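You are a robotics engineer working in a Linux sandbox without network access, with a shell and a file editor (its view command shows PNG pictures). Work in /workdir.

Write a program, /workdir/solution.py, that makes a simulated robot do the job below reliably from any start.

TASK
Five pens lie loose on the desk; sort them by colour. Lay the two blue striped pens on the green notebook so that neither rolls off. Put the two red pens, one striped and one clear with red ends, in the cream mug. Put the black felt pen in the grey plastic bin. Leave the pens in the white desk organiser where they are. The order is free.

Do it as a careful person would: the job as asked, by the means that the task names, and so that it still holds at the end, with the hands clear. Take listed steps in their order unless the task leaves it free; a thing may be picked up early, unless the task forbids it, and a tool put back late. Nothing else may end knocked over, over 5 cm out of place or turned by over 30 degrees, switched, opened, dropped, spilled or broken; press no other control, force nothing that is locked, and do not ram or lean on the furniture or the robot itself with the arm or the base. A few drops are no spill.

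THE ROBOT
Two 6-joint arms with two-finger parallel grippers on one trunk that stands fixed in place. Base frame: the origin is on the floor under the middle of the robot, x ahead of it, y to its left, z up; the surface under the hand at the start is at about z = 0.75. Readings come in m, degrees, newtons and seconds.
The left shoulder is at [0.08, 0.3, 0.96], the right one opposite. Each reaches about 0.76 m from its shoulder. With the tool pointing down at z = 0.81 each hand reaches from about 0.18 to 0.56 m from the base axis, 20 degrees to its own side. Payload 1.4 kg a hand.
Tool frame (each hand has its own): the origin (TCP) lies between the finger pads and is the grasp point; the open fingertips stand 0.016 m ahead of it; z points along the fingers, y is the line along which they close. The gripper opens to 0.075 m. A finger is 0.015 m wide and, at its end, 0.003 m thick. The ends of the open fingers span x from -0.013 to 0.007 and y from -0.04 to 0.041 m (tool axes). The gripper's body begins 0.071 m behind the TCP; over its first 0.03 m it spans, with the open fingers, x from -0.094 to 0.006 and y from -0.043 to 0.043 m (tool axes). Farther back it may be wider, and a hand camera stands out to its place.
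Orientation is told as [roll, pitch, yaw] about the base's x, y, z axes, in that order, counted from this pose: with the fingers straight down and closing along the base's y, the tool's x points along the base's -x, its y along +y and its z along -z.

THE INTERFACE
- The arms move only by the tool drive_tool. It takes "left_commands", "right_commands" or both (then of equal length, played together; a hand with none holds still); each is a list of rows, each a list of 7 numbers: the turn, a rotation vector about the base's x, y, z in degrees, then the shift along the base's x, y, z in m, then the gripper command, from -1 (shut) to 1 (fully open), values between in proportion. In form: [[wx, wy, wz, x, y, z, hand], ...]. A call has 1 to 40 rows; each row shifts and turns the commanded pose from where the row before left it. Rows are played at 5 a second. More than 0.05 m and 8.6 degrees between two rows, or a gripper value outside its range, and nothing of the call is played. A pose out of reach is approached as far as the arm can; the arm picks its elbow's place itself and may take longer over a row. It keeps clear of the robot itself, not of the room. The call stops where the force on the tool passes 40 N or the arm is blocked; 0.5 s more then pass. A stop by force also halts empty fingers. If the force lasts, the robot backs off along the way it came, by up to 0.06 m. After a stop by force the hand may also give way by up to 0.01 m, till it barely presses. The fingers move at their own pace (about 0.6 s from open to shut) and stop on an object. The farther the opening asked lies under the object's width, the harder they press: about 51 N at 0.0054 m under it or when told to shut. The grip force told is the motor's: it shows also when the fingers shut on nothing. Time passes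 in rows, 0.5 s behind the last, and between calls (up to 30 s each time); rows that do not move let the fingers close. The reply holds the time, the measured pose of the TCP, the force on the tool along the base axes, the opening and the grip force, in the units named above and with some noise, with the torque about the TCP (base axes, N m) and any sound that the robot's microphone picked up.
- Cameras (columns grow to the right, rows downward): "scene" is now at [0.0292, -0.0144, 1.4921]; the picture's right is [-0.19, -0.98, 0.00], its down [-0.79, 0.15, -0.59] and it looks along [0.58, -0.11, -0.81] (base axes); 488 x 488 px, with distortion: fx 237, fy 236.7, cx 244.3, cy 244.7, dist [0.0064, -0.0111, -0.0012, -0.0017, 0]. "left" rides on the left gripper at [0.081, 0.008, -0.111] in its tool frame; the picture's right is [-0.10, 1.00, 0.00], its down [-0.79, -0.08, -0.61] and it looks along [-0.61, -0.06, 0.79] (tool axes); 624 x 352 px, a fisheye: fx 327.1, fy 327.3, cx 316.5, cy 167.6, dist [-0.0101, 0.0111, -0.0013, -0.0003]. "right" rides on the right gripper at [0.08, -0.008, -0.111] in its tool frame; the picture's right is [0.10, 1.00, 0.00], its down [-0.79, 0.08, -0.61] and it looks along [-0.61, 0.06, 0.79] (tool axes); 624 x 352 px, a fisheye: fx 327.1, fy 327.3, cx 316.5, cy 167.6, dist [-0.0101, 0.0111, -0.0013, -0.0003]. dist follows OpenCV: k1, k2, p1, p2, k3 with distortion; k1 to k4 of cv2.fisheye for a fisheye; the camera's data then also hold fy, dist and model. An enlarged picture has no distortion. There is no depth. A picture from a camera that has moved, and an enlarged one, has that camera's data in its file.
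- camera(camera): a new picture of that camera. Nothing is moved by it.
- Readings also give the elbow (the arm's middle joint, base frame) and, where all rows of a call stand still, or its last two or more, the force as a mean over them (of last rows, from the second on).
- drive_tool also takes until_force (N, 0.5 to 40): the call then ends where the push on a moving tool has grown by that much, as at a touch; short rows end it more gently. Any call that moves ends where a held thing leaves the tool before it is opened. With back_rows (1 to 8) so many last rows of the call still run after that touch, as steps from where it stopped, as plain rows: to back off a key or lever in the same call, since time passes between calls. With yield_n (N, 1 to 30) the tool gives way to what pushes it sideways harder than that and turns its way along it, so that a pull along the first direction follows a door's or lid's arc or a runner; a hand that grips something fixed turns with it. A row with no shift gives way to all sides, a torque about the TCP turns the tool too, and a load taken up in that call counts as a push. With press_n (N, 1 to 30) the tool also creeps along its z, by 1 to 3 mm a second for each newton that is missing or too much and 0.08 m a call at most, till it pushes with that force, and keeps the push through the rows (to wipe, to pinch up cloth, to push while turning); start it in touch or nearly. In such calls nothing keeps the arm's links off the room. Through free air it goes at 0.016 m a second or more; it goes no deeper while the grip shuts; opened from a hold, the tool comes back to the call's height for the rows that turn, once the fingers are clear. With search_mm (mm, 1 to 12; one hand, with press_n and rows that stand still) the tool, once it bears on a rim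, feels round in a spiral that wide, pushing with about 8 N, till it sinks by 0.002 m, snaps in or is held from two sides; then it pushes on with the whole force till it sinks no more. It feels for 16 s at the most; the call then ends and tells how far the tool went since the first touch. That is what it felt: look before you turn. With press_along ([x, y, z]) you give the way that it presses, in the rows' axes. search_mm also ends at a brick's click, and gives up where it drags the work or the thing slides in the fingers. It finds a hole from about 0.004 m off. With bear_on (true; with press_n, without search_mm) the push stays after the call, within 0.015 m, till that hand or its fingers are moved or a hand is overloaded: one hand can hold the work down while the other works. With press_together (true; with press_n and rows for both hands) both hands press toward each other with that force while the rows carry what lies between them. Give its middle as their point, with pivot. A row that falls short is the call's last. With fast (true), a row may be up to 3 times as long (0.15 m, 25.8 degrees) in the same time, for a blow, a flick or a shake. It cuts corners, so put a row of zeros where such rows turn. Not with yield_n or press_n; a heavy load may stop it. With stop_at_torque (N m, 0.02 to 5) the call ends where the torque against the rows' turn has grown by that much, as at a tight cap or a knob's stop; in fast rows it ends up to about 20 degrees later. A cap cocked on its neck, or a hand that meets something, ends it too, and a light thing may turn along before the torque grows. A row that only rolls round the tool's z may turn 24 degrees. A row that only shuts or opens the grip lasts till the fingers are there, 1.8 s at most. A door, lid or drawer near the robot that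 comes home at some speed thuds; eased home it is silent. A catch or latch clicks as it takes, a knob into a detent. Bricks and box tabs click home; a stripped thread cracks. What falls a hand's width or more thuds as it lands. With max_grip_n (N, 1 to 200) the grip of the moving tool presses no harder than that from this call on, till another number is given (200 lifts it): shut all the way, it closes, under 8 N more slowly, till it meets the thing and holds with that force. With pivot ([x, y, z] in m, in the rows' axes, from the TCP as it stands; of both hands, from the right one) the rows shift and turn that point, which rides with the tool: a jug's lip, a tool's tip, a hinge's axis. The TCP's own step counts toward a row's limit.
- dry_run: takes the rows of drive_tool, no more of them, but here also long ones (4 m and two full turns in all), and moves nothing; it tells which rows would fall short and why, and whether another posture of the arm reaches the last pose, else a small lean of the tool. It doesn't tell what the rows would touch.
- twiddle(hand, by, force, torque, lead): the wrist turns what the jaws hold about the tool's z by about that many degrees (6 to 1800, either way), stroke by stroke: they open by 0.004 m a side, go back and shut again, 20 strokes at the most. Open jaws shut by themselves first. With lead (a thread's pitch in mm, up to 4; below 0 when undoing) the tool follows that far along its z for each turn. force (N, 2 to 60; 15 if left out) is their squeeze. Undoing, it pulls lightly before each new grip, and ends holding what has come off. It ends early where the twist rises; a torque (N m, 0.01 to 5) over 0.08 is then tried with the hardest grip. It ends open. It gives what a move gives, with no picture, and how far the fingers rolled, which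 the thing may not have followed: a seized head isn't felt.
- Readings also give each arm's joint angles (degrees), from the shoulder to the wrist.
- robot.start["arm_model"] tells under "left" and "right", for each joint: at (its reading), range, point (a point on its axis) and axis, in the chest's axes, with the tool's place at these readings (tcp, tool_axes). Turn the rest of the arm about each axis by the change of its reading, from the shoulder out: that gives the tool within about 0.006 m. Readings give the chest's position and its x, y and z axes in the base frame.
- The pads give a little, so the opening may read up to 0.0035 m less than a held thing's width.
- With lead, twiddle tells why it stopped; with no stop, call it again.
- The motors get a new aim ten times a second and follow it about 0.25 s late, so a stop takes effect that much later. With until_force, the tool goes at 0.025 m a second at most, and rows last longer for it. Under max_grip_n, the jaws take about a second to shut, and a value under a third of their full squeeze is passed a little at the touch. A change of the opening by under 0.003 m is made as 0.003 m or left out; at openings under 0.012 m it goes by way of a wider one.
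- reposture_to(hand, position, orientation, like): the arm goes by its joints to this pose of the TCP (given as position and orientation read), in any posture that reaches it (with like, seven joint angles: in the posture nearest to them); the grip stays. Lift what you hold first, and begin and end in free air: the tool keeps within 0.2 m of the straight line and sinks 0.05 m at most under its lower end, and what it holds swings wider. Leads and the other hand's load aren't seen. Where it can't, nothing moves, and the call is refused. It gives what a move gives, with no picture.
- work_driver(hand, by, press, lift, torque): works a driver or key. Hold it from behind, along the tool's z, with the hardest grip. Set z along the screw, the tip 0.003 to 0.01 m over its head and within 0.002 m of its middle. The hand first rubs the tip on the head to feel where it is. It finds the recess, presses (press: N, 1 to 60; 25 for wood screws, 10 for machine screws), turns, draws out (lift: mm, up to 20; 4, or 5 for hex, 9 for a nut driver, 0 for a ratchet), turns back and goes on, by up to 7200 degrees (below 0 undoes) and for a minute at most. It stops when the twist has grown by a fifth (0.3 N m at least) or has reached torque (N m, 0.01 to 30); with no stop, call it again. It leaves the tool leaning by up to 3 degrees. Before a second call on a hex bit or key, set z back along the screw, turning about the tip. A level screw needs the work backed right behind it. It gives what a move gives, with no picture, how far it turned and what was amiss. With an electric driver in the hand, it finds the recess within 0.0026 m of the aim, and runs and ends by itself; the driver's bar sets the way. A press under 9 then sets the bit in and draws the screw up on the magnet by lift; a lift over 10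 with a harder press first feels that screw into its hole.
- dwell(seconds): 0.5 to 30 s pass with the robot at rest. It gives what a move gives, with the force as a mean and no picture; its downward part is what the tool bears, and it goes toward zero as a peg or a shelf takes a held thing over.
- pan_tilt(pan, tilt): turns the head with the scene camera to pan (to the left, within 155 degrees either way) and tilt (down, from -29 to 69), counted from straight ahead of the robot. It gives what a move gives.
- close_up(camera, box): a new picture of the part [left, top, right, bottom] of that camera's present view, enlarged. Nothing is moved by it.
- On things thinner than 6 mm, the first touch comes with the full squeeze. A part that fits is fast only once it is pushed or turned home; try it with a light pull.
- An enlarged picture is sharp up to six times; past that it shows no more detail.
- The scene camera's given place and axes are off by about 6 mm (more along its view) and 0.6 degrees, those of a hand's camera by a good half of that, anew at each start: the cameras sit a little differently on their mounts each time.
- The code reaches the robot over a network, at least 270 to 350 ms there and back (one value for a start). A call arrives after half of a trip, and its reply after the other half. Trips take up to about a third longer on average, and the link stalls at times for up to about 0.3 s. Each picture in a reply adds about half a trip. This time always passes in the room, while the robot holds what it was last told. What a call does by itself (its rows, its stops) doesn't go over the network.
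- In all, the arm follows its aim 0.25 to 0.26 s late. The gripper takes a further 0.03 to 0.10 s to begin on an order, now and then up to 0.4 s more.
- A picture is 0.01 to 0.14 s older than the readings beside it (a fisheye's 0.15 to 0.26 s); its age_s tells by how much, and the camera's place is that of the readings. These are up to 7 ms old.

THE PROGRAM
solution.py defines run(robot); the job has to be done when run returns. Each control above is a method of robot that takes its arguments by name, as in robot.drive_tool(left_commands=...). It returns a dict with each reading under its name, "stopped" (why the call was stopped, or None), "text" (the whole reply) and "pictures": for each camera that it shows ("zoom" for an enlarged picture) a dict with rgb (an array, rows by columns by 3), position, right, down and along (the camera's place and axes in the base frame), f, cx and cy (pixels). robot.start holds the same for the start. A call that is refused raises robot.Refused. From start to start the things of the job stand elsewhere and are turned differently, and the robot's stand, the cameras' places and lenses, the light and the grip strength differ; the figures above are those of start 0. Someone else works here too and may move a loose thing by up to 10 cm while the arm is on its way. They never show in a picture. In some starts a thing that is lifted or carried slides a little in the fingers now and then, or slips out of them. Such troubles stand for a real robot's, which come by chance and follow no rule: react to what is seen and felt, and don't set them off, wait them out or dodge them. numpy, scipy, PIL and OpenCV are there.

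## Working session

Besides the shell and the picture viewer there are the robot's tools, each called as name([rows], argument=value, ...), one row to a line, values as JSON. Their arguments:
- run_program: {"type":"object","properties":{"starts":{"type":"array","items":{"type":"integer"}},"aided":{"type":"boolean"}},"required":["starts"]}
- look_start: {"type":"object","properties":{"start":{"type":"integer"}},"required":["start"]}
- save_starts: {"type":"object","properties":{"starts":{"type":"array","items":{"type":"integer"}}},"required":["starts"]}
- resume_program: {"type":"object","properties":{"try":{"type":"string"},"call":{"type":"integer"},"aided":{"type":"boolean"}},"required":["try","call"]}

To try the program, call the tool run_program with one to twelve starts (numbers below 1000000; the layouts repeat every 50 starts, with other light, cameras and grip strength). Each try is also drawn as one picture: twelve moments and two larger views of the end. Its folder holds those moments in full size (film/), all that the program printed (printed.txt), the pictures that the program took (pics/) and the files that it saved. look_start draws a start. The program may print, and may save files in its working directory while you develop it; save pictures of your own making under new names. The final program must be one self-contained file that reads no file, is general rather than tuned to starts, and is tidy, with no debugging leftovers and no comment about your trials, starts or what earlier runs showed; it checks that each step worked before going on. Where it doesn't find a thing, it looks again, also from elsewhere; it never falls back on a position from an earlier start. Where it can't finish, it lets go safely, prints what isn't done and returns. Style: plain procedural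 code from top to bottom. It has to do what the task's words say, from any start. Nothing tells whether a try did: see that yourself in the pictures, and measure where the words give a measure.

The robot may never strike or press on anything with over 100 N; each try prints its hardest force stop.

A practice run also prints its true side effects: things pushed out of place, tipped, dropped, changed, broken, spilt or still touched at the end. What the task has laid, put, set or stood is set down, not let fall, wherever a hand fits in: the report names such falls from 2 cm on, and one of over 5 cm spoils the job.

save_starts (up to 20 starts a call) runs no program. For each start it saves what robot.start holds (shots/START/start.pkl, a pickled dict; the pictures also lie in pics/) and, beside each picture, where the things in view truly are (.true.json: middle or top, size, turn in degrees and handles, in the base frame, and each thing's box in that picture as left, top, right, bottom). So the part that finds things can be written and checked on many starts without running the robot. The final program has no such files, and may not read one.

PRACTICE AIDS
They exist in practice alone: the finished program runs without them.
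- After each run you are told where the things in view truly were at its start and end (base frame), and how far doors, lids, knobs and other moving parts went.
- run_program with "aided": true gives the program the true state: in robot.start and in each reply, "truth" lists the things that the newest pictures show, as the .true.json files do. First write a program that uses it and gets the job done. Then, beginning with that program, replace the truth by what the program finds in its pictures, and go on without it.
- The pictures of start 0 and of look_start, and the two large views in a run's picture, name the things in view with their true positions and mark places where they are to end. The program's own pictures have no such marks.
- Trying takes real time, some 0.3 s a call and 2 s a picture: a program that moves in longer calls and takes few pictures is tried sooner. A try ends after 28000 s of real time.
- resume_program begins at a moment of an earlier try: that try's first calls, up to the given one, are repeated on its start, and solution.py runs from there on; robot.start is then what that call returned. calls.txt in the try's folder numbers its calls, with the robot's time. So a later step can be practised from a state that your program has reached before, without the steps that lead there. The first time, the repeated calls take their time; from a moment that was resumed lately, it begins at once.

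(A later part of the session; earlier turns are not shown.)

View /workdir/dev/a.png

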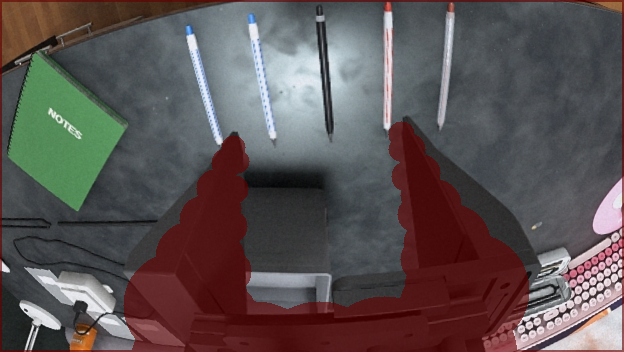

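```bash
cd /workdir && ls && wc -l src/* && cat build.sh && cat src/p1_model.py src/p1b_search.py
```

```text
build.sh
dev
pics
runs
shots
solution.py
src
src_v1
start0
  125 src/dbg.py
  138 src/p1_model.py
   20 src/p1b_search.py
  346 src/p2_vision.py
  192 src/p3_plan.py
  341 src/p4_motion.py
  177 src/p5_job.py
 1339 total
#!/bin/bash
# usage: build.sh [dbg]
cd /workdir; cat src/p1_model.py src/p1b_search.py src/p2_vision.py src/p3_plan.py src/p4_motion.py src/p5_job.py > dev/lib.py
cp dev/lib.py solution.py; [ "$1" = dbg ] && cat src/dbg.py >> solution.py
python3 -c "import ast;ast.parse(open('solution.py').read())" && wc -l solution.py
"""Sort five loose pens: blue onto the notebook, red into the mug, black into the bin.

The head camera finds the things, the pens serve as marks that tie both arms to its view, and each
grasp is chosen together with the pose in which that pen can be set down. Units are metres and degrees.
"""
from functools import partial
from itertools import product

import cv2
import numpy as np
from scipy import ndimage
from scipy.optimize import least_squares
from scipy.spatial.transform import Rotation

# ---------------------------------------------------------------- the things

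DESK = 0.75
DESK_MIDDLE = np.array([0.53, 0.0, DESK])  # of the part that the arms can reach
UP = np.array([0.0, 0.0, 1.0])
PEN_RADIUS, PEN_HALF = 0.004, 0.073
PEN_MARKS = np.array([-0.068, 0.0615])  # middle of the cap and end of the barrel, from the pen's middle
BOOK_HALF, BOOK_HEIGHT = np.array([0.105, 0.0765]), 0.013
MUG_RADIUS, MUG_HEIGHT = 0.039, 0.095
BIN_HALF, BIN_HEIGHT = np.array([0.1175, 0.075]), 0.125
# Side, back, low front and front cheek of the bin: middle (u, |v|), half sizes and height.
BIN_WALLS = [(0, 0.0715, 0.1175, 0.0035, 0.125), (-0.1125, 0, 0.005, 0.075, 0.125),
             (0.1135, 0, 0.004, 0.075, 0.072), (0.114, 0.067, 0.0035, 0.008, 0.125)]
FLOOR = {"desk": 0.0, "notebook": BOOK_HEIGHT, "mug": 0.006, "bin": 0.003}
GOAL = {"blue": "notebook", "red": "mug", "black": "bin"}
COUNT = {"blue": 2, "red": 2, "black": 1}
MOST_MOVES, MOST_FAILURES = 24, 10  # in all, and in a row

# ---------------------------------------------------------------- the arms

SIDE = {"left": 1.0, "right": -1.0}
DOWN = np.diag([-1.0, 1.0, -1.0])
LIMITS = np.array([[-120, 120], [-88, 118], [25, 175], [-88, 88], [-88, 88], [-118, 118]], float)
UPPER_ARM, FOREARM, FOREARM_BEND, WRIST_LINK = 0.264, np.hypot(0.245, 0.06), np.arctan2(0.06, 0.245), 0.074
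WRIST_TO_TCP = np.array([0.044, 0.0, 0.1663])
PINCH = np.array([0.0, 0.0, 0.010])  # where a pen taken from a flat top sits in the tool frame
FULL_OPENING = 0.075


def beads(first, last, count):
    """A row of spheres (x, y, z, radius), given in millimetres."""
    return np.linspace(first, last, count) / 1000


FINGER = np.vstack([beads([-7, 1, 12, 4], [1, 1, 12, 4], 2), beads([-14, 2, 0, 5], [1, 2, 0, 5], 2),
                    beads([-24, 4, -14, 6], [-1, 4, -14, 6], 3), beads([-38, 6, -29, 8], [-4, 6, -29, 8], 4),
                    beads([-53, 9, -44, 11], [-8, 9, -44, 11], 4), beads([-70, 12, -62, 15], [-12, 12, -62, 15], 4)])
PALM = np.vstack([beads([-80, -35, -84, 15], [-80, 35, -84, 15], 5), beads([-8, -35, -84, 15], [-8, 35, -84, 15], 5),
                  beads([-44, -28, -88, 22], [-44, 28, -88, 22], 3), beads([-44, 0, -105, 33], [-44, 0, -180, 36], 4),
                  beads([-5, 0, -122, 9], [60, 0, -118, 10], 4), beads([85, 0, -115, 23], [85, 0, -115, 23], 1)])
WRIST = np.vstack([beads([65, 0, 0, 42], [55, 0, 40, 36], 2), beads([0, 0, 74, 42], [-36, 0, 0, 22], 3)])
BELOW_ELBOW = beads([0, 0, 45, 55], [210, 0, 60, 38], 6)
ABOVE_ELBOW = beads([0, 0, 0, 50], [0, 0, -180, 40], 4)


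def turn(axes, angles):
    return Rotation.from_euler(axes, angles, degrees=True).as_matrix()


def swing(vector):
    return Rotation.from_rotvec(vector, degrees=True).as_matrix()


def heading(yaw):
    a = np.radians(yaw)
    return np.stack([np.cos(a), np.sin(a), 0 * a], -1)


def bearing(vector):
    return np.degrees(np.arctan2(vector[..., 1], vector[..., 0]))


def local(points, thing):
    """Points in the frame of a thing that stands on the desk."""
    return (points - thing["centre"]) @ turn("z", thing["yaw"])


def carried(origin, axes, points):
    """Points given in moving frames, in the base frame."""
    return origin[:, None] + points[..., :3] @ axes.transpose(0, 2, 1)


def arm_model(hand, errors):
    """An arm whose joint zeros, shoulder and camera mount are off by these 18 numbers."""
    return {"hand": hand, "zeros": errors[:6], "shoulder": [0.06, 0.3 * SIDE[hand], 0.96] + errors[6:9],
            "shoulder axes": swing(errors[9:12]), "mount": errors[12:]}


AS_READ = {hand: arm_model(hand, np.zeros(18)) for hand in SIDE}


def forward(arm, joints):
    """TCP positions and tool axes for rows of six joint readings."""
    q = np.atleast_2d(joints) + arm["zeros"]
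    a = np.radians(q)
    fore, wrist = a[:, 1] + a[:, 2] - FOREARM_BEND, a[:, 1:4].sum(1)
    out = 0.02 + UPPER_ARM * np.sin(a[:, 1]) + FOREARM * np.sin(fore) + WRIST_LINK * np.sin(wrist)
    up = UPPER_ARM * np.cos(a[:, 1]) + FOREARM * np.cos(fore) + WRIST_LINK * np.cos(wrist)
    axes = turn("ZYX", np.c_[q[:, 0], np.degrees(wrist) - 180, q[:, 4]]) @ turn("z", q[:, 5:]) @ DOWN
    tcp = out[:, None] * heading(q[:, 0]) + up[:, None] * UP + axes @ WRIST_TO_TCP
    return arm["shoulder"] + tcp @ arm["shoulder axes"].T, arm["shoulder axes"] @ axes


def inverse(arm, position, axes):
    """Joint readings for rows of tool poses, and the degrees left to the nearest limit (below 0: out of reach)."""
    axes = arm["shoulder axes"].T @ np.reshape(axes, (-1, 3, 3))
    wrist = (position - arm["shoulder"]) @ arm["shoulder axes"] - axes @ WRIST_TO_TCP
    m = turn("z", -bearing(wrist)[:, None]) @ axes @ DOWN
    pitch = np.arctan2(m[:, 0, 2], m[:, 2, 2])
    out = np.hypot(wrist[:, 0], wrist[:, 1]) - 0.02 + WRIST_LINK * np.sin(pitch)
    up = wrist[:, 2] + WRIST_LINK * np.cos(pitch)
    stretch = (out ** 2 + up ** 2 - UPPER_ARM ** 2 - FOREARM ** 2) / (2 * UPPER_ARM * FOREARM)
    bend = np.arccos(np.clip(stretch, -1, 1))
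    lift = np.arctan2(out, up) - np.arctan2(FOREARM * np.sin(bend), UPPER_ARM + FOREARM * np.cos(bend))
    elbow = bend + FOREARM_BEND
    angles = np.c_[lift, elbow, pitch + np.pi - lift - elbow,
                   np.arcsin(np.clip(-m[:, 1, 2], -1, 1)), np.arctan2(m[:, 1, 0], m[:, 1, 1])]
    q = np.c_[bearing(wrist), np.degrees(angles)] - arm["zeros"]
    return q, np.minimum(q - LIMITS[:, 0], LIMITS[:, 1] - q).min(1) - 100 * np.maximum(stretch - 1, 0)


def arm_spheres(arm, joints, opening, held=None):
    """Middles and radii of the spheres that cover the fingers (listed first), the hand, its pen and the arm."""
    tcp, axes = forward(arm, joints)
    q, base = np.atleast_2d(joints) + arm["zeros"], arm["shoulder axes"]
    finger = FINGER + [0, opening / 2, 0, 0]
    tool = np.vstack([finger, finger * [1, -1, 1, 1], PALM])
    if held is not None:
        tool = np.vstack([tool, np.insert(held[0], 3, PEN_RADIUS, axis=1)])
    upper, fore, wrist = (base @ turn("ZY", np.c_[q[:, 0], q[:, 1:2 + i].sum(1) - 90 * i]) for i in range(3))
    elbow = arm["shoulder"] + 0.02 * heading(q[:, 0]) + UPPER_ARM * upper[:, :, 2]
    parts = [carried(tcp, axes, tool), carried(tcp - axes @ WRIST_TO_TCP, wrist, WRIST),
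             carried(elbow, fore, BELOW_ELBOW), carried(elbow, upper, ABOVE_ELBOW)]
    return np.concatenate(parts, 1), np.r_[tool[:, 3], WRIST[:, 3], BELOW_ELBOW[:, 3], ABOVE_ELBOW[:, 3]]
def search(cost, low, high, tribes=8, rounds=80):
    """Differential evolution in separate tribes of 30; cost takes rows of parameters."""
    rng = np.random.default_rng(0)
    low, high, count = np.array(low, float), np.array(high, float), 30 * tribes
    rows = rng.uniform(low, high, (6 * count, len(low)))
    costs = cost(rows)
    keep = rng.permutation(np.argsort(costs)[:count])
    rows, costs, tribe = rows[keep], costs[keep], np.arange(count) // 30
    for _ in range(rounds):
        leader = 30 * tribe + np.argsort(costs.reshape(-1, 30), axis=1)[tribe, rng.integers(5, size=count)]
        one, other = 30 * tribe + rng.integers(30, size=(2, count))
        trial = rows + rng.uniform(0.4, 0.9, (count, 1)) * (rows[leader] - rows + rows[one] - rows[other])
        trial = np.where(rng.random(rows.shape) < 0.9, trial, rows)
        trial = np.where(trial < low, (rows + low) / 2, np.where(trial > high, (rows + high) / 2, trial))
        trial_costs = cost(trial)
        better = trial_costs < costs
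        rows[better], costs[better] = trial[better], trial_costs[better]
    return rows[costs.argmin()], costs.min()
```

```bash
cd /workdir && cat src/p2_vision.py src/p3_plan.py
```

```text
# ---------------------------------------------------------------- pictures

def camera_axes(picture):
    return np.array([picture["right"], picture["down"], picture["along"]])


def sight_lines(picture, points):
    """Points of the base frame in the camera's own frame."""
    return (points - picture["position"]) @ camera_axes(picture).T


def project(picture, points):
    """Pixels at which points of the base frame show."""
    x, y, z = np.moveaxis(sight_lines(picture, points), -1, 0)
    if picture.get("model") == "fisheye":
        r = np.hypot(x, y) + 1e-12
        angle = np.arctan2(r, z)
        scale = angle * np.polyval([*picture["dist"][::-1], 1], angle ** 2) / r
    else:
        scale = 1 / np.maximum(z, 1e-3)
    return np.stack([x * scale * picture["f"] + picture["cx"],
                     y * scale * picture.get("fy", picture["f"]) + picture["cy"]], -1)


def sample(picture, points, layer="log"):
    """A layer of the picture, read at a two-dimensional array of points."""
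    pixels = project(picture, points).astype(np.float32)
    return cv2.remap(picture[layer], pixels[..., 0], pixels[..., 1], cv2.INTER_LINEAR, borderMode=cv2.BORDER_REPLICATE)


def visible(picture, points):
    return sample(picture, points, "clear") > 0.5


def colour_cast(rgb):
    """The commonest tint of a picture, which is that of the grey desk."""
    log = np.log(rgb[(rgb.max(2) < 230) & (rgb.min(2) > 25)][::7] + 12.0)
    if not len(log):
        return np.zeros(3)
    tints = log - log.mean(1, keepdims=True)
    cast = np.median(tints, 0)
    for _ in range(5):
        off = np.linalg.norm(tints - cast, axis=1)
        cast = np.median(tints[off <= np.percentile(off, 40)], 0)
    return cast


def develop(picture, cast):
    """Add two layers: the white-balanced log of the colours, and a mask of the pixels that can be used."""
    clear = np.zeros(picture["rgb"].shape[:2], np.float32)
    clear[2:-2, 2:-2] = 1
    return dict(picture, log=(np.log(picture["rgb"] + 12.0) - cast).astype(np.float32), clear=clear)


def tint(log, colour):
    r, g, b = log[..., 0], log[..., 1], log[..., 2]
    if colour == "red":
        return r - g - 1.5 * np.maximum(np.abs(g - b - 0.11) - 0.08, 0)
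    if colour == "blue":
        return 0.75 * np.minimum(b - r, 3 * (b - g))
    if colour == "cream":
        return g - b - 2 * np.maximum(np.abs(r - g - 0.06) - 0.06, 0)
    return g - np.maximum(r, b)


def level_grid(centre, half, step, z):
    """A square of points at height z; rows run along x and columns along y."""
    ticks = np.arange(-round(half / step), round(half / step) + 1) * step
    x, y = np.meshgrid(centre[0] + ticks, centre[1] + ticks, indexing="ij")
    return np.dstack([x, y, np.full_like(x, z)])


def shifted(image, rows, columns):
    """The image as read so many rows and columns farther on."""
    return cv2.warpAffine(image, np.array([[1, 0, -columns], [0, 1, -rows]], float), image.shape[1::-1],
                          borderMode=cv2.BORDER_REPLICATE)


# ---------------------------------------------------------------- finding the notebook, the mug and the bin

def by_score(thing):
    return -thing["score"]


def find_notebook(picture, centre, half):
    """Fit the cover's rectangle to the green patch."""
    step = 0.002
    grid = level_grid(centre, half, step, DESK + BOOK_HEIGHT)
    seen = visible(picture, grid)
    green = (tint(cv2.GaussianBlur(sample(picture, grid), (0, 0), 1), "green") > 0.2) & seen
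    green = ndimage.binary_fill_holes(ndimage.binary_opening(green, iterations=3))
    labels, count = ndimage.label(green)
    if not count:
        return None
    patch = labels == 1 + np.bincount(labels.ravel())[1:].argmax()
    if patch.sum() * step ** 2 < 0.006:
        return None
    middle = grid[patch].mean(0)
    near = seen & (np.linalg.norm(grid - middle, axis=2) < 0.22)
    points, votes = grid[near][::3], np.where(green[near][::3], 1.0, -1.0)

    def misfit(rows):
        inner = BOOK_HALF - np.abs((points[:, :2] - rows[:, None, :2]) @ turn("z", rows[:, 2:])[:, :2, :2])
        return -np.clip(inner.min(2) / 0.004 + 0.5, 0, 1) @ votes

    low, high = np.r_[middle[:2] - 0.08, -100], np.r_[middle[:2] + 0.08, 100]
    best, score = search(misfit, low, high, tribes=1, rounds=35)
    return {"centre": np.r_[best[:2], DESK], "yaw": best[2], "score": -score * 3 * step ** 2 / (4 * BOOK_HALF.prod())}


def find_mug(picture, centre, half):
    """Fit the outline of an upright cylinder to the cream patch, then see on which side the handle is."""
    step = 0.0015
    grid = level_grid(centre, half, step, DESK + MUG_HEIGHT)
    log = cv2.GaussianBlur(picture["log"], (0, 0), 1)
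    bright = log.mean(2) - np.percentile(log.mean(2), 25)
    cream = np.clip(np.minimum((tint(log, "cream") - 0.1) / 0.04, (bright - 0.25) / 0.1), -1, 1)
    picture = dict(picture, cream=(cream * picture["clear"]).astype(np.float32))
    votes = sample(picture, grid, "cream")
    rim = grid[np.unravel_index(cv2.blur(votes, (45, 45)).argmax(), votes.shape)]
    offsets = level_grid([0, 0], 0.14, step, 0)
    eye = picture["position"]
    for _ in range(2):
        outside = np.full(offsets.shape[:2], 1.0)
        for depth in np.linspace(0, MUG_HEIGHT - 0.006, 12):
            shrink = (eye[2] - rim[2]) / (eye[2] - rim[2] + depth)
            slide = (eye - rim) * (1 - shrink) * [1, 1, 0]
            outside = np.minimum(outside, np.linalg.norm(offsets - slide, axis=2) - MUG_RADIUS * shrink)
        kernel = (outside < 0).astype(np.float32) - ((outside > 0) & (outside < 0.006))
        fit = cv2.filter2D(votes, -1, kernel, borderType=cv2.BORDER_CONSTANT) / np.abs(kernel).sum()
        rim = grid[np.unravel_index(fit.argmax(), fit.shape)]
    if fit.max() < 0.3:
        return None
    foot = np.r_[rim[:2], DESK]
    yaws, bow = np.arange(0.0, 360, 4), np.radians(np.linspace(-70, 70, 12))
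    handle = (foot + heading(yaws)[:, None] * (0.042 + 0.029 * np.cos(bow))[:, None]
              + UP * (0.052 + 0.027 * np.sin(bow))[:, None])
    on_rim_level = eye + (handle - eye) * ((rim[2] - eye[2]) / (handle[..., 2:] - eye[2]))
    cells = np.moveaxis((on_rim_level - rim - offsets[0, 0])[..., :2] / step, 2, 0)
    sticks_out = ndimage.map_coordinates(outside, cells, order=1, mode="nearest") > 0.003
    support = ndimage.uniform_filter1d((sample(picture, handle, "cream") * sticks_out).sum(1), 3, mode="wrap")
    return {"centre": foot, "yaw": yaws[support.argmax()], "score": fit.max()}


def fit_bin_rim(picture, centre, half, yaw):
    """The best place for a bin that faces this way: a bright rim on three sides of a plain inside."""
    step = 0.002
    grid = level_grid([0, 0], half, step, DESK + BIN_HEIGHT) @ turn("z", yaw).T + [centre[0], centre[1], 0]
    light, plain, clear = cv2.split(sample(picture, grid, "bin"))
    length, width = (BIN_HALF - 0.0015) / step

    def rim(rows, columns, size):
        rises = [light - shifted(light, sign * rows / step, sign * columns / step) for sign in (0.006, -0.006)]
        line = np.clip(rises[0] / 0.15, -0.5, 1) + np.clip(rises[1] / 0.15, -0.5, 1)
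        return cv2.blur(line / 2 * clear + 0.25 * (1 - clear), size)

    long_rim, short_rim = rim(0, 1, (1, int(1.95 * length) | 1)), rim(1, 0, (int(1.9 * width) | 1, 1))
    sides = np.array([shifted(long_rim, 0, width), shifted(long_rim, 0, -width), shifted(short_rim, -length, 0)])
    inside = cv2.blur(plain * clear + 0.6 * (1 - clear), (int(1.7 * width) | 1, int(1.7 * length) | 1))
    fit = (sides.mean(0) + sides.min(0)) / 2 * inside
    return {"centre": grid[np.unravel_index(fit.argmax(), fit.shape)] - BIN_HEIGHT * UP, "yaw": yaw, "score": fit.max()}


def with_edges(picture):
    """Add a layer that tells how clearly an edge passes each pixel, as a vector at twice the edge's angle."""
    light = cv2.GaussianBlur(picture["log"].mean(2), (0, 0), 0.7)
    down, right = np.gradient(light)
    tensor = cv2.GaussianBlur(np.dstack([down ** 2 - right ** 2, -2 * down * right, down ** 2 + right ** 2]), (0, 0), 1)
    return dict(picture, edges=tensor[..., :2] / (tensor[..., 2:] + 0.035 ** 2))


def outline(picture, name, thing):
    """The top edges and the silhouette of a thing as this camera sees it, in short pieces in the thing's frame."""
    box = np.array([[1, 1], [-1, 1], [-1, -1], [1, -1]])
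    if name == "bin":
        notch = [[BIN_HALF[0] - 0.002, v, z] for v, z in ((-0.061, 0.125), (-0.061, 0.071), (0.061, 0.071), (0.061, 0.125))]
        top = np.vstack([np.c_[box * (BIN_HALF - 0.0015), np.full(4, BIN_HEIGHT)], notch])
        foot = np.c_[box * (BIN_HALF - 0.006), np.zeros(4)]
    elif name == "mug":
        foot = (MUG_RADIUS - 0.001) * heading(np.arange(0, 360, 15.0))
        top = foot + MUG_HEIGHT * UP
    else:
        foot = np.c_[box * BOOK_HALF, np.zeros(4)]
        top = foot + BOOK_HEIGHT * UP
    corners = np.vstack([top, foot])
    pixels = project(picture, thing["centre"] + corners @ turn("z", thing["yaw"]).T)
    hull = cv2.convexHull(pixels.astype(np.float32), returnPoints=False).ravel()
    edges = [(i, (i + 1) % len(top)) for i in range(len(top))]
    edges += [edge for edge in zip(hull, np.roll(hull, 1)) if max(edge) >= len(top)]
    pieces = []
    for i, j in edges:
        points = np.linspace(corners[i], corners[j], 2 + int(np.linalg.norm(corners[i] - corners[j]) / 0.006))
        pieces += zip(points, points[1:])
    return np.array(pieces)


def edge_support(picture, pieces, places):
    """For rows of (x, y, yaw): how well an edge of the picture runs along each piece, and whether it is in view."""
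    origin, axes = places * [1, 1, 0] + DESK * UP, turn("z", places[:, 2:])
    first, last = carried(origin, axes, pieces[:, 0]), carried(origin, axes, pieces[:, 1])
    wanted = heading(2 * bearing(project(picture, last) - project(picture, first)))[..., :2]
    return (sample(picture, (first + last) / 2, "edges") * wanted).sum(2), visible(picture, (first + last) / 2)


def fit_bin_outline(picture, rough):
    """Shift and turn the bin a little until its outline lies on edges of the picture."""
    pieces = outline(picture, "bin", rough)

    def misfit(places):
        support, seen = edge_support(picture, pieces, places)
        return -np.where(seen, support, 0.35).mean(1)

    guess, reach = np.r_[rough["centre"][:2], rough["yaw"]], np.array([0.018, 0.018, 3.5])
    best, cost = search(misfit, guess - reach, guess + reach, tribes=3, rounds=25)
    return {"centre": np.r_[best[:2], DESK], "yaw": best[2], "score": -cost}


def find_bin(picture, centre, half):
    """Turn the rim through all headings and try the whole outline on the best; the yaw points to the low front."""
    light = picture["log"].mean(2)
    smooth = cv2.GaussianBlur(picture["log"], (0, 0), 1)
    rough = cv2.blur(np.abs(smooth.mean(2) - cv2.GaussianBlur(light, (0, 0), 2.5)), (5, 5))
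    plain = (rough < 0.05) & (np.ptp(smooth, axis=2) < 0.16) & (light > np.percentile(light, 20) + 0.15)
    picture = dict(with_edges(picture), bin=np.dstack([cv2.GaussianBlur(light, (0, 0), 0.7), plain, picture["clear"]]))
    rims = sorted((fit_bin_rim(picture, centre, half, yaw) for yaw in np.arange(0, 360, 2.5)), key=by_score)
    best = min((fit_bin_outline(picture, dict(rim, yaw=rim["yaw"] + flip)) for rim in rims[:8] for flip in (0, 180)),
               key=by_score)
    return best if best["score"] > 0.5 else None


FINDERS = {"notebook": find_notebook, "mug": find_mug, "bin": find_bin}


# ---------------------------------------------------------------- finding pens

ACROSS = np.arange(-0.009, 0.0091, 0.0005)


def pen_strip(picture, cap, axis, along, normal=UP):
    return sample(picture, cap + along[None, :, None] * axis + ACROSS[:, None, None] * np.cross(normal, axis))


def trace_pen(picture, cap, axis, colour):
    """Centre a rough guess on the barrel and measure its cap and its end; None if no such pen lies there."""
    along = np.arange(-0.005, 0.1245, 0.001)
    blend = np.linspace(0, 1, len(ACROSS))[:, None, None]
    for _ in range(4):
        strip = pen_strip(picture, cap, axis, along).reshape(len(ACROSS), 13, 10, 3).mean(2)
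        relief = strip - strip[:4].mean(0) * (1 - blend) - strip[-4:].mean(0) * blend
        relief = np.maximum(-relief.mean(2), 0) if colour == "black" else np.abs(relief).max(2)
        weight = np.clip(relief / (relief.max(0) + 1e-6) - 0.35, 0, 0.35) + 1e-6
        stations, offsets, trust = along.reshape(13, 10).mean(1), ACROSS @ weight / weight.sum(0), np.ones(13)
        for _ in range(4):
            line = np.polyfit(stations, offsets, 1, w=trust)
            trust = 1 / np.hypot(1, (offsets - np.polyval(line, stations)) / 0.0005)
        side = np.cross(UP, axis)
        cap, axis = cap + side * line[1], (axis + side * line[0]) / np.hypot(1, line[0])

    along = np.arange(-0.08, 0.24, 0.0005)
    strip = pen_strip(picture, cap, axis, along)
    core = np.abs(ACROSS) < 0.0026
    light = -strip.mean(2) if colour == "black" else strip.max(2)
    rises = light[core].mean(0) - np.array([light[2:7].mean(0), light[-7:-2].mean(0)])

    def peak(values, low, high):
        i = np.argmax(np.where((along > low) & (along < high), values, -9))
        return along[i], values[i]

    def ridge(low, high, percent=50):
        return np.percentile(rises.min(0)[(along > low) & (along < high)], percent)

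    if colour == "black":
        band = np.r_[np.full(16, 1 / 32), np.full(11, -1 / 11), np.full(16, 1 / 32)]
        start, mark = peak(ndimage.correlate1d(rises.mean(0), band), -0.03, 0.045)
        start -= 0.008
    else:
        start, mark = peak(ndimage.uniform_filter1d(tint(strip[core].mean(0), colour), 20), -0.008, 0.008)
    edge = np.r_[np.ones(12), 0, -np.ones(12)] / 12
    end, drop = peak(ndimage.correlate1d(rises.mean(0), edge), start + 0.115, start + 0.145)
    marks = cap + np.outer([start, end], axis)
    body, weakest = ridge(start + 0.015, end - 0.005), ridge(start + 0.015, end - 0.005, 15)
    beyond = max(ridge(start - 0.035, start - 0.01), ridge(end + 0.018, end + 0.045))
    solid = body + weakest > 0.27 if colour == "black" else body > 0.04 and weakest > -0.03
    if not (solid and mark > 0.25 and drop > 0.08 and beyond < 0.05 + 0.3 * body and visible(picture, marks[None]).all()):
        return None
    return {"colour": colour, "centre": marks.mean(0) - PEN_MARKS.mean() * axis, "marks": marks,
            "yaw": bearing(axis), "score": mark}


def coloured_cap_guesses(picture, grid, top, colour):
    """Each small patch of the colour, with the direction in which a bright barrel leaves it."""
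    strength = cv2.GaussianBlur(tint(top, colour), (0, 0), 1.5)
    spots = (strength > 0.27) & (strength > 0.6 * ndimage.maximum_filter(strength, 21)) & visible(picture, grid)
    _, _, boxes, middles = cv2.connectedComponentsWithStats(spots.astype(np.uint8))
    axes = heading(np.arange(0, 360, 1.5))
    rays = (axes[:, None, None] * np.arange(0.01, 0.12, 0.004)[:, None, None]
            + np.cross(UP, axes)[:, None, None] * np.array([-0.0075, -0.002, 0, 0.002, 0.0075])[:, None])
    guesses = []
    for box, (column, row) in zip(boxes[1:], middles[1:]):
        if 15 < box[4] < 170 and max(box[2:4]) <= 20:
            cap = grid[round(row), round(column)]
            light = sample(picture, cap + rays.reshape(len(axes), -1, 3)).reshape(rays.shape).max(3)
            ridge = light[..., 1:4].mean(2) - np.maximum(light[..., 0], light[..., 4])
            guesses.append((cap, axes[np.clip(ridge, -0.05, 0.25).mean(1).argmax()]))
    return guesses


def dark_bar_guesses(grid, top):
    """Both ends of each dark bar that is about as long as a pen."""
    light = cv2.GaussianBlur(top.mean(2), (0, 0), 1.3)[::2, ::2].copy()
    best, best_yaw = np.zeros(light.shape), np.zeros(light.shape)
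    ticks = np.arange(-49, 49.1, 0.5)
    for yaw in np.arange(0.0, 180, 3):
        x, y, _ = heading(yaw)
        ridge = np.minimum(shifted(light, -3.5 * y, 3.5 * x), shifted(light, 3.5 * y, -3.5 * x)) - light
        kernel = np.zeros((101, 101), np.float32)
        np.add.at(kernel, tuple(np.rint(50 + np.outer([x, y], ticks)).astype(int)), np.where(np.abs(ticks) <= 33, 1, -1))
        fit = cv2.filter2D(np.clip(ridge, -0.1, 0.3), -1, kernel / 133, borderType=cv2.BORDER_CONSTANT)
        best_yaw[fit > best] = yaw
        best = np.maximum(best, fit)
    guesses = []
    for row, column in zip(*np.nonzero((best > 0.1) & (best == ndimage.maximum_filter(best, 15)))):
        for axis in heading(best_yaw[row, column] + np.array([0, 180])):
            guesses.append((grid[2 * row, 2 * column] - 0.062 * axis, axis))
    return guesses


def same_pen(one, other, slack=0.006):
    apart = local(other["centre"], one)
    return one["colour"] == other["colour"] and abs(apart[0]) < 0.05 and abs(apart[1]) < slack


def find_pens(picture, centre, half, z, colours=tuple(COUNT)):
    """The pens that lie level, with their axes at height z, in a square around the centre."""
    grid = level_grid(centre, half, 0.001, z)
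    top = sample(picture, grid)
    pens = []
    for colour in colours:
        guesses = dark_bar_guesses(grid, top) if colour == "black" else coloured_cap_guesses(picture, grid, top, colour)
        traced = [trace_pen(picture, cap, axis, colour) for cap, axis in guesses]
        for pen in sorted(filter(None, traced), key=by_score):
            if not any(same_pen(known, pen) for known in pens):
                pens.append(pen)
    return pens


# ---------------------------------------------------------------- planning
# A grip is (slide, tilt): how far the pen's middle lies ahead of the fingertips, and how far the
# fingers lean forward along the pen.

ROOM, ROOM_IN_BIN = 0.02, 0.014
GRASP_OPENING, RELEASE_OPENING = 0.034, 0.02
HOVER = {"mug": 0.12, "bin": 0.145}
FLAT_TOPS = {"notebook": BOOK_HALF, "desk": np.array([0.11, 0.16])}  # "desk" is the free patch where the pens lay
AWKWARD, TOO_COSTLY = 70, 200


def distance_to_things(points, world):
    """Distance of points from the walls of the bin and the mug and from the mug's handle."""
    squares = []
    if world["bin"]:
        u, v, z = np.moveaxis(local(points, world["bin"]), -1, 0)
        squares += [np.maximum(np.abs(u - mid_u) - half_u, 0) ** 2 + np.maximum(np.abs(np.abs(v) - mid_v) - half_v, 0) ** 2
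                    + np.maximum(z - top, 0) ** 2 for mid_u, mid_v, half_u, half_v, top in BIN_WALLS]
    if world["mug"]:
        u, v, z = np.moveaxis(local(points, world["mug"]), -1, 0)
        squares.append(np.maximum(np.abs(np.hypot(u, v) - MUG_RADIUS + 0.0025) - 0.0025, 0) ** 2
                       + np.maximum(z - MUG_HEIGHT, 0) ** 2)
        squares.append(np.maximum(np.abs(u - 0.058) - 0.019, 0) ** 2 + np.maximum(np.abs(v) - 0.007, 0) ** 2
                       + np.maximum(z - 0.085, 0) ** 2)
    return np.sqrt(np.min(squares + [np.ones(points.shape[:-1])], 0))


def distance_to_pens(points, pens):
    gaps = [np.linalg.norm(np.maximum(np.abs(local(points, pen)) - [PEN_HALF, 0, 0], 0), axis=-1) for pen in pens]
    return np.min(gaps + [np.ones(points.shape[:-1])], 0) - PEN_RADIUS


def outside_rectangle(points, thing, half):
    return (np.abs(local(points, thing)[..., :2]) - half).max(-1)


def lack(have, want):
    """A cost that is 0 with room enough, 100 with none, and goes on rising."""
    short = np.maximum(1 - have / want, 0)
    return 100 * np.minimum(short ** 2, short)


def pen_in_tool(slide, tilt):
    """Points along a held pen."""
    a = np.radians(np.atleast_1d(tilt))
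    along = np.atleast_1d(slide)[:, None] + np.linspace(-0.071, 0.071, 15)
    return PINCH + along[..., None] * np.c_[-np.cos(a), 0 * a, np.sin(a)][:, None]


def level_pose(centre, yaw, slide, tilt):
    """Tool poses that have a held pen lie level at this place."""
    yaw, slide, tilt = np.broadcast_arrays(*np.atleast_1d(yaw, slide, tilt))
    axes = turn("ZY", np.c_[yaw, -tilt]) @ DOWN
    return centre - slide[:, None] * heading(yaw) - axes @ PINCH, axes


def pose_cost(arm, position, axes, opening, world, held=None, pens=(), room=ROOM):
    """How much the arm and a held pen lack of their room and reach at rows of tool poses."""
    joints, spare = inverse(arm, position, axes)
    middles, radii = arm_spheres(arm, joints, opening)
    gaps = distance_to_things(middles, world) - radii
    fingers = 2 * len(FINGER)
    cost = (lack(spare, 7) + lack(gaps.min(1), room) + lack(gaps, ROOM).mean(1)
            + lack((middles[..., 2] - radii)[:, fingers:].min(1) - DESK, ROOM)
            + lack((distance_to_pens(middles[:, :fingers], pens) - radii[:fingers]).min(1), 0.008) / 2)
    if held is not None:
        cost += lack(distance_to_things(carried(position, axes, held), world).min(1) - PEN_RADIUS, ROOM)
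    return cost


def grasp_cost(arm, pen, yaw, slide, tilt, world):
    """What it costs to take a pen with these grips; upright fingers at its middle are best."""
    position, axes = level_pose(pen["centre"], yaw, slide, tilt)
    return (pose_cost(arm, position, axes, GRASP_OPENING, world, pens=world["pens"])
            + pose_cost(arm, position - 0.05 * axes[:, :, 2], axes, GRASP_OPENING, world)
            + 2 * lack(distance_to_pens(position + axes @ PINCH, world["pens"]), GRASP_OPENING / 2)
            + (tilt / 30) ** 2 + 2 * (slide / 0.05) ** 2)


def view_poses(arm, point, aim, yaw, world):
    """Free poses that have a point at aim in the tool frame, the more upright ones first."""
    tilts, rolls = (a.ravel() for a in np.meshgrid(np.arange(-12, 61, 12), [0, 14, -14]))
    axes = turn("ZYX", np.c_[np.full(len(tilts), yaw), -tilts, rolls]) @ DOWN
    positions = point - axes @ aim
    costs = pose_cost(arm, positions, axes, FULL_OPENING, world) + np.abs(tilts) / 12 + np.abs(rolls) / 10
    return [(positions[i], axes[i]) for i in np.argsort(costs) if costs[i] < 50]


def release_way(arm, goal, world, rows):
    """The tool poses on the way down to where a pen is let go. A row holds the grip and the pen's x and y; then its
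    yaw on a flat top, or, in a container, its height, three angles of the hand and the hand's extra lean higher up."""
    slide, tilt, x, y = rows.T[:4]
    floor = DESK + FLOOR[goal]
    if goal in FLAT_TOPS:
        position, axes = level_pose(np.c_[x, y, np.full(len(rows), floor + PEN_RADIUS)], rows[:, 4], slide, tilt)
        return [(position + 0.04 * UP, axes), (position, axes)]
    height, pitch, sway, roll, lean = rows.T[4:]
    yaw = np.full(len(rows), bearing(world[goal]["centre"] - arm["shoulder"]))
    way = []
    for part in 1, 0.7, 0.45, 0.2, 0:
        axes = turn("ZYX", np.c_[yaw, -pitch - max(part - 0.2, 0) * lean, sway]) @ turn("z", roll[:, None]) @ DOWN
        pen = pen_in_tool(slide, tilt) @ axes.transpose(0, 2, 1)
        foot = floor + 0.003 + height + part * (HOVER[goal] - height)
        way.append((np.c_[np.c_[x, y] - pen.mean(1)[:, :2], foot - pen[..., 2].min(1)], axes))
    return way


def release_bounds(goal, world):
    x, y, _ = world[goal]["centre"]
    if goal in FLAT_TOPS:
        yaw = 150 if goal == "notebook" else 20
        return [x - 0.08, y - 0.08, -yaw], [x + 0.08, y + 0.08, yaw]
    reach = 0.02 if goal == "mug" else 0.1
    return [x - reach, y - reach, 0, -25, -70, -115, 0], [x + reach, y + reach, 0.03, 100, 70, 115, 35]


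def corner_cost(pen):
    """How far pens, given in the bin's frame, are from standing near a back corner and leaning toward it."""
    ends = np.where(pen[:, :1, 2:] < pen[:, -1:, 2:], pen[:, [0, -1]], pen[:, [-1, 0]])
    to_walls = np.dstack([ends[..., 0] + 0.107, 0.068 - np.abs(ends[..., 1])])
    return (lack(0.055 - to_walls[:, 0], 0.018) + lack(to_walls[:, 0] - to_walls[:, 1], 0.02)).sum(1)


def release_cost(arm, goal, standing, world, rows):
    """What it costs to let go there: lack of room on the way down, nearness to an edge and the pen's fall."""
    *way, (position, axes) = release_way(arm, goal, world, rows)
    held = pen_in_tool(rows[:, 0], rows[:, 1])
    pen = carried(position, axes, held)
    room = ROOM_IN_BIN if goal == "bin" else ROOM
    cost = (pose_cost(arm, position, axes, RELEASE_OPENING, world, held, world["pens"], room)
            + sum(pose_cost(arm, *pose, RELEASE_OPENING, world, held, room=room) for pose in way) / 2)
    if goal in FLAT_TOPS:
        margin = -outside_rectangle(pen, world[goal], FLAT_TOPS[goal])
        middle = margin[:, margin.shape[1] // 2]
        if goal == "desk" and world["notebook"]:
            cost += lack(outside_rectangle(pen, world["notebook"], BOOK_HALF).min(1), 0.03)
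        return (cost + lack(margin.min(1), 0.03) + lack(middle, 0.056) + 100 * middle
                + lack(distance_to_pens(pen, world["pens"]).min(1), 0.04))
    if goal == "bin":
        cost += lack(-outside_rectangle(pen, world[goal], BIN_HALF).max(1), 0.015)
        if standing:
            cost += 25 + corner_cost(local(pen, world[goal]))
    fall = pen[..., 2].mean(1) - DESK - FLOOR[goal] - (0.064 if standing else PEN_RADIUS)
    return cost + 500 * fall + lack(0.05 - fall, 0.02) + 300 * rows[:, 4] + rows[:, 8] / 20 + 30 * axes[:, 2, 1] ** 2


def plan_release(arm, goal, world, least_grip, most_grip, grip_cost=lambda slide, tilt: 0):
    """The best grip within these bounds together with the pose in which to let go."""
    low, high = release_bounds(goal, world)
    found = [search(lambda rows: grip_cost(rows[:, 0], rows[:, 1]) + release_cost(arm, goal, standing, world, rows),
                    [*least_grip, *low], [*most_grip, *high], *((3, 60) if goal in FLAT_TOPS else (8, 140)))
             for standing in {"mug": [True], "bin": [False, True]}.get(goal, [False])]
    best, cost = min(found, key=lambda one: one[1])
    way = [(position[0], axes[0]) for position, axes in release_way(arm, goal, world, best[None])]
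    return {"arm": arm, "goal": goal, "grip": best[:2], "way": way, "cost": cost}


def plan_transfer(arms, pen, goal, world):
    """Choose the hand, the end of the pen and the grip that take it to the goal best."""
    world = dict(world, pens=[other for other in world["pens"] if other is not pen])
    plans = [{"cost": np.inf}]
    for arm, yaw, end in product(arms, (pen["yaw"], pen["yaw"] + 180), (-0.05, 0)):
        least, most = (end, -15), (end + 0.05, 42)
        grip_cost = partial(grasp_cost, arm, pen, yaw, world=world)
        slides, tilts = np.meshgrid(*np.linspace(least, most, 7).T)
        if grip_cost(slides.ravel(), tilts.ravel()).min() < min(TOO_COSTLY, *(plan["cost"] for plan in plans)):
            plans.append(dict(plan_release(arm, goal, world, least, most, grip_cost), pen=pen, yaw=yaw))
    return min(plans, key=lambda plan: plan["cost"])


def plan_path(arm, start, end, world, held):
    """Joint angles by which to go from start to end clear of the things; None if there is no such way."""
    steps = np.linspace(0, 1, 13)[1:, None]
    ends = forward(arm, [start, end])[0]
    nearest = 0.14 if held is None else ends[:, 0].min() - 0.07  # off the trunk; a pen stays over the desk

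    def path_cost(via):
        via = via[:, None]
        joints = np.concatenate([start + steps * (via - start), via + steps[:-1] * (end - via)], 1).reshape(-1, 6)
        position = forward(arm, joints)[0]
        middles, radii = arm_spheres(arm, joints, arm["opening"], held)
        gaps = np.minimum(distance_to_things(middles, world), middles[..., 2] - DESK - 0.005) - radii
        free = np.linalg.norm(position[:, None] - ends, axis=2).min(1)
        cost = lack(gaps.min(1), np.minimum(0.012 + 0.4 * free, 0.04)) + lack(position[:, 0] - nearest, 0.04)
        return cost.reshape(len(via), -1).max(1)

    middle = (start + end) / 2
    if path_cost(middle[None])[0] < 1:
        return [end]
    low, high = np.maximum(middle - 60, LIMITS[:, 0] + 6), np.minimum(middle + 60, LIMITS[:, 1] - 6)
    via, _ = search(lambda rows: path_cost(rows) + np.linalg.norm(rows - middle, axis=1) / 15, low, high, 3, 25)
    return [via, end] if path_cost(via[None])[0] < 40 else None
```

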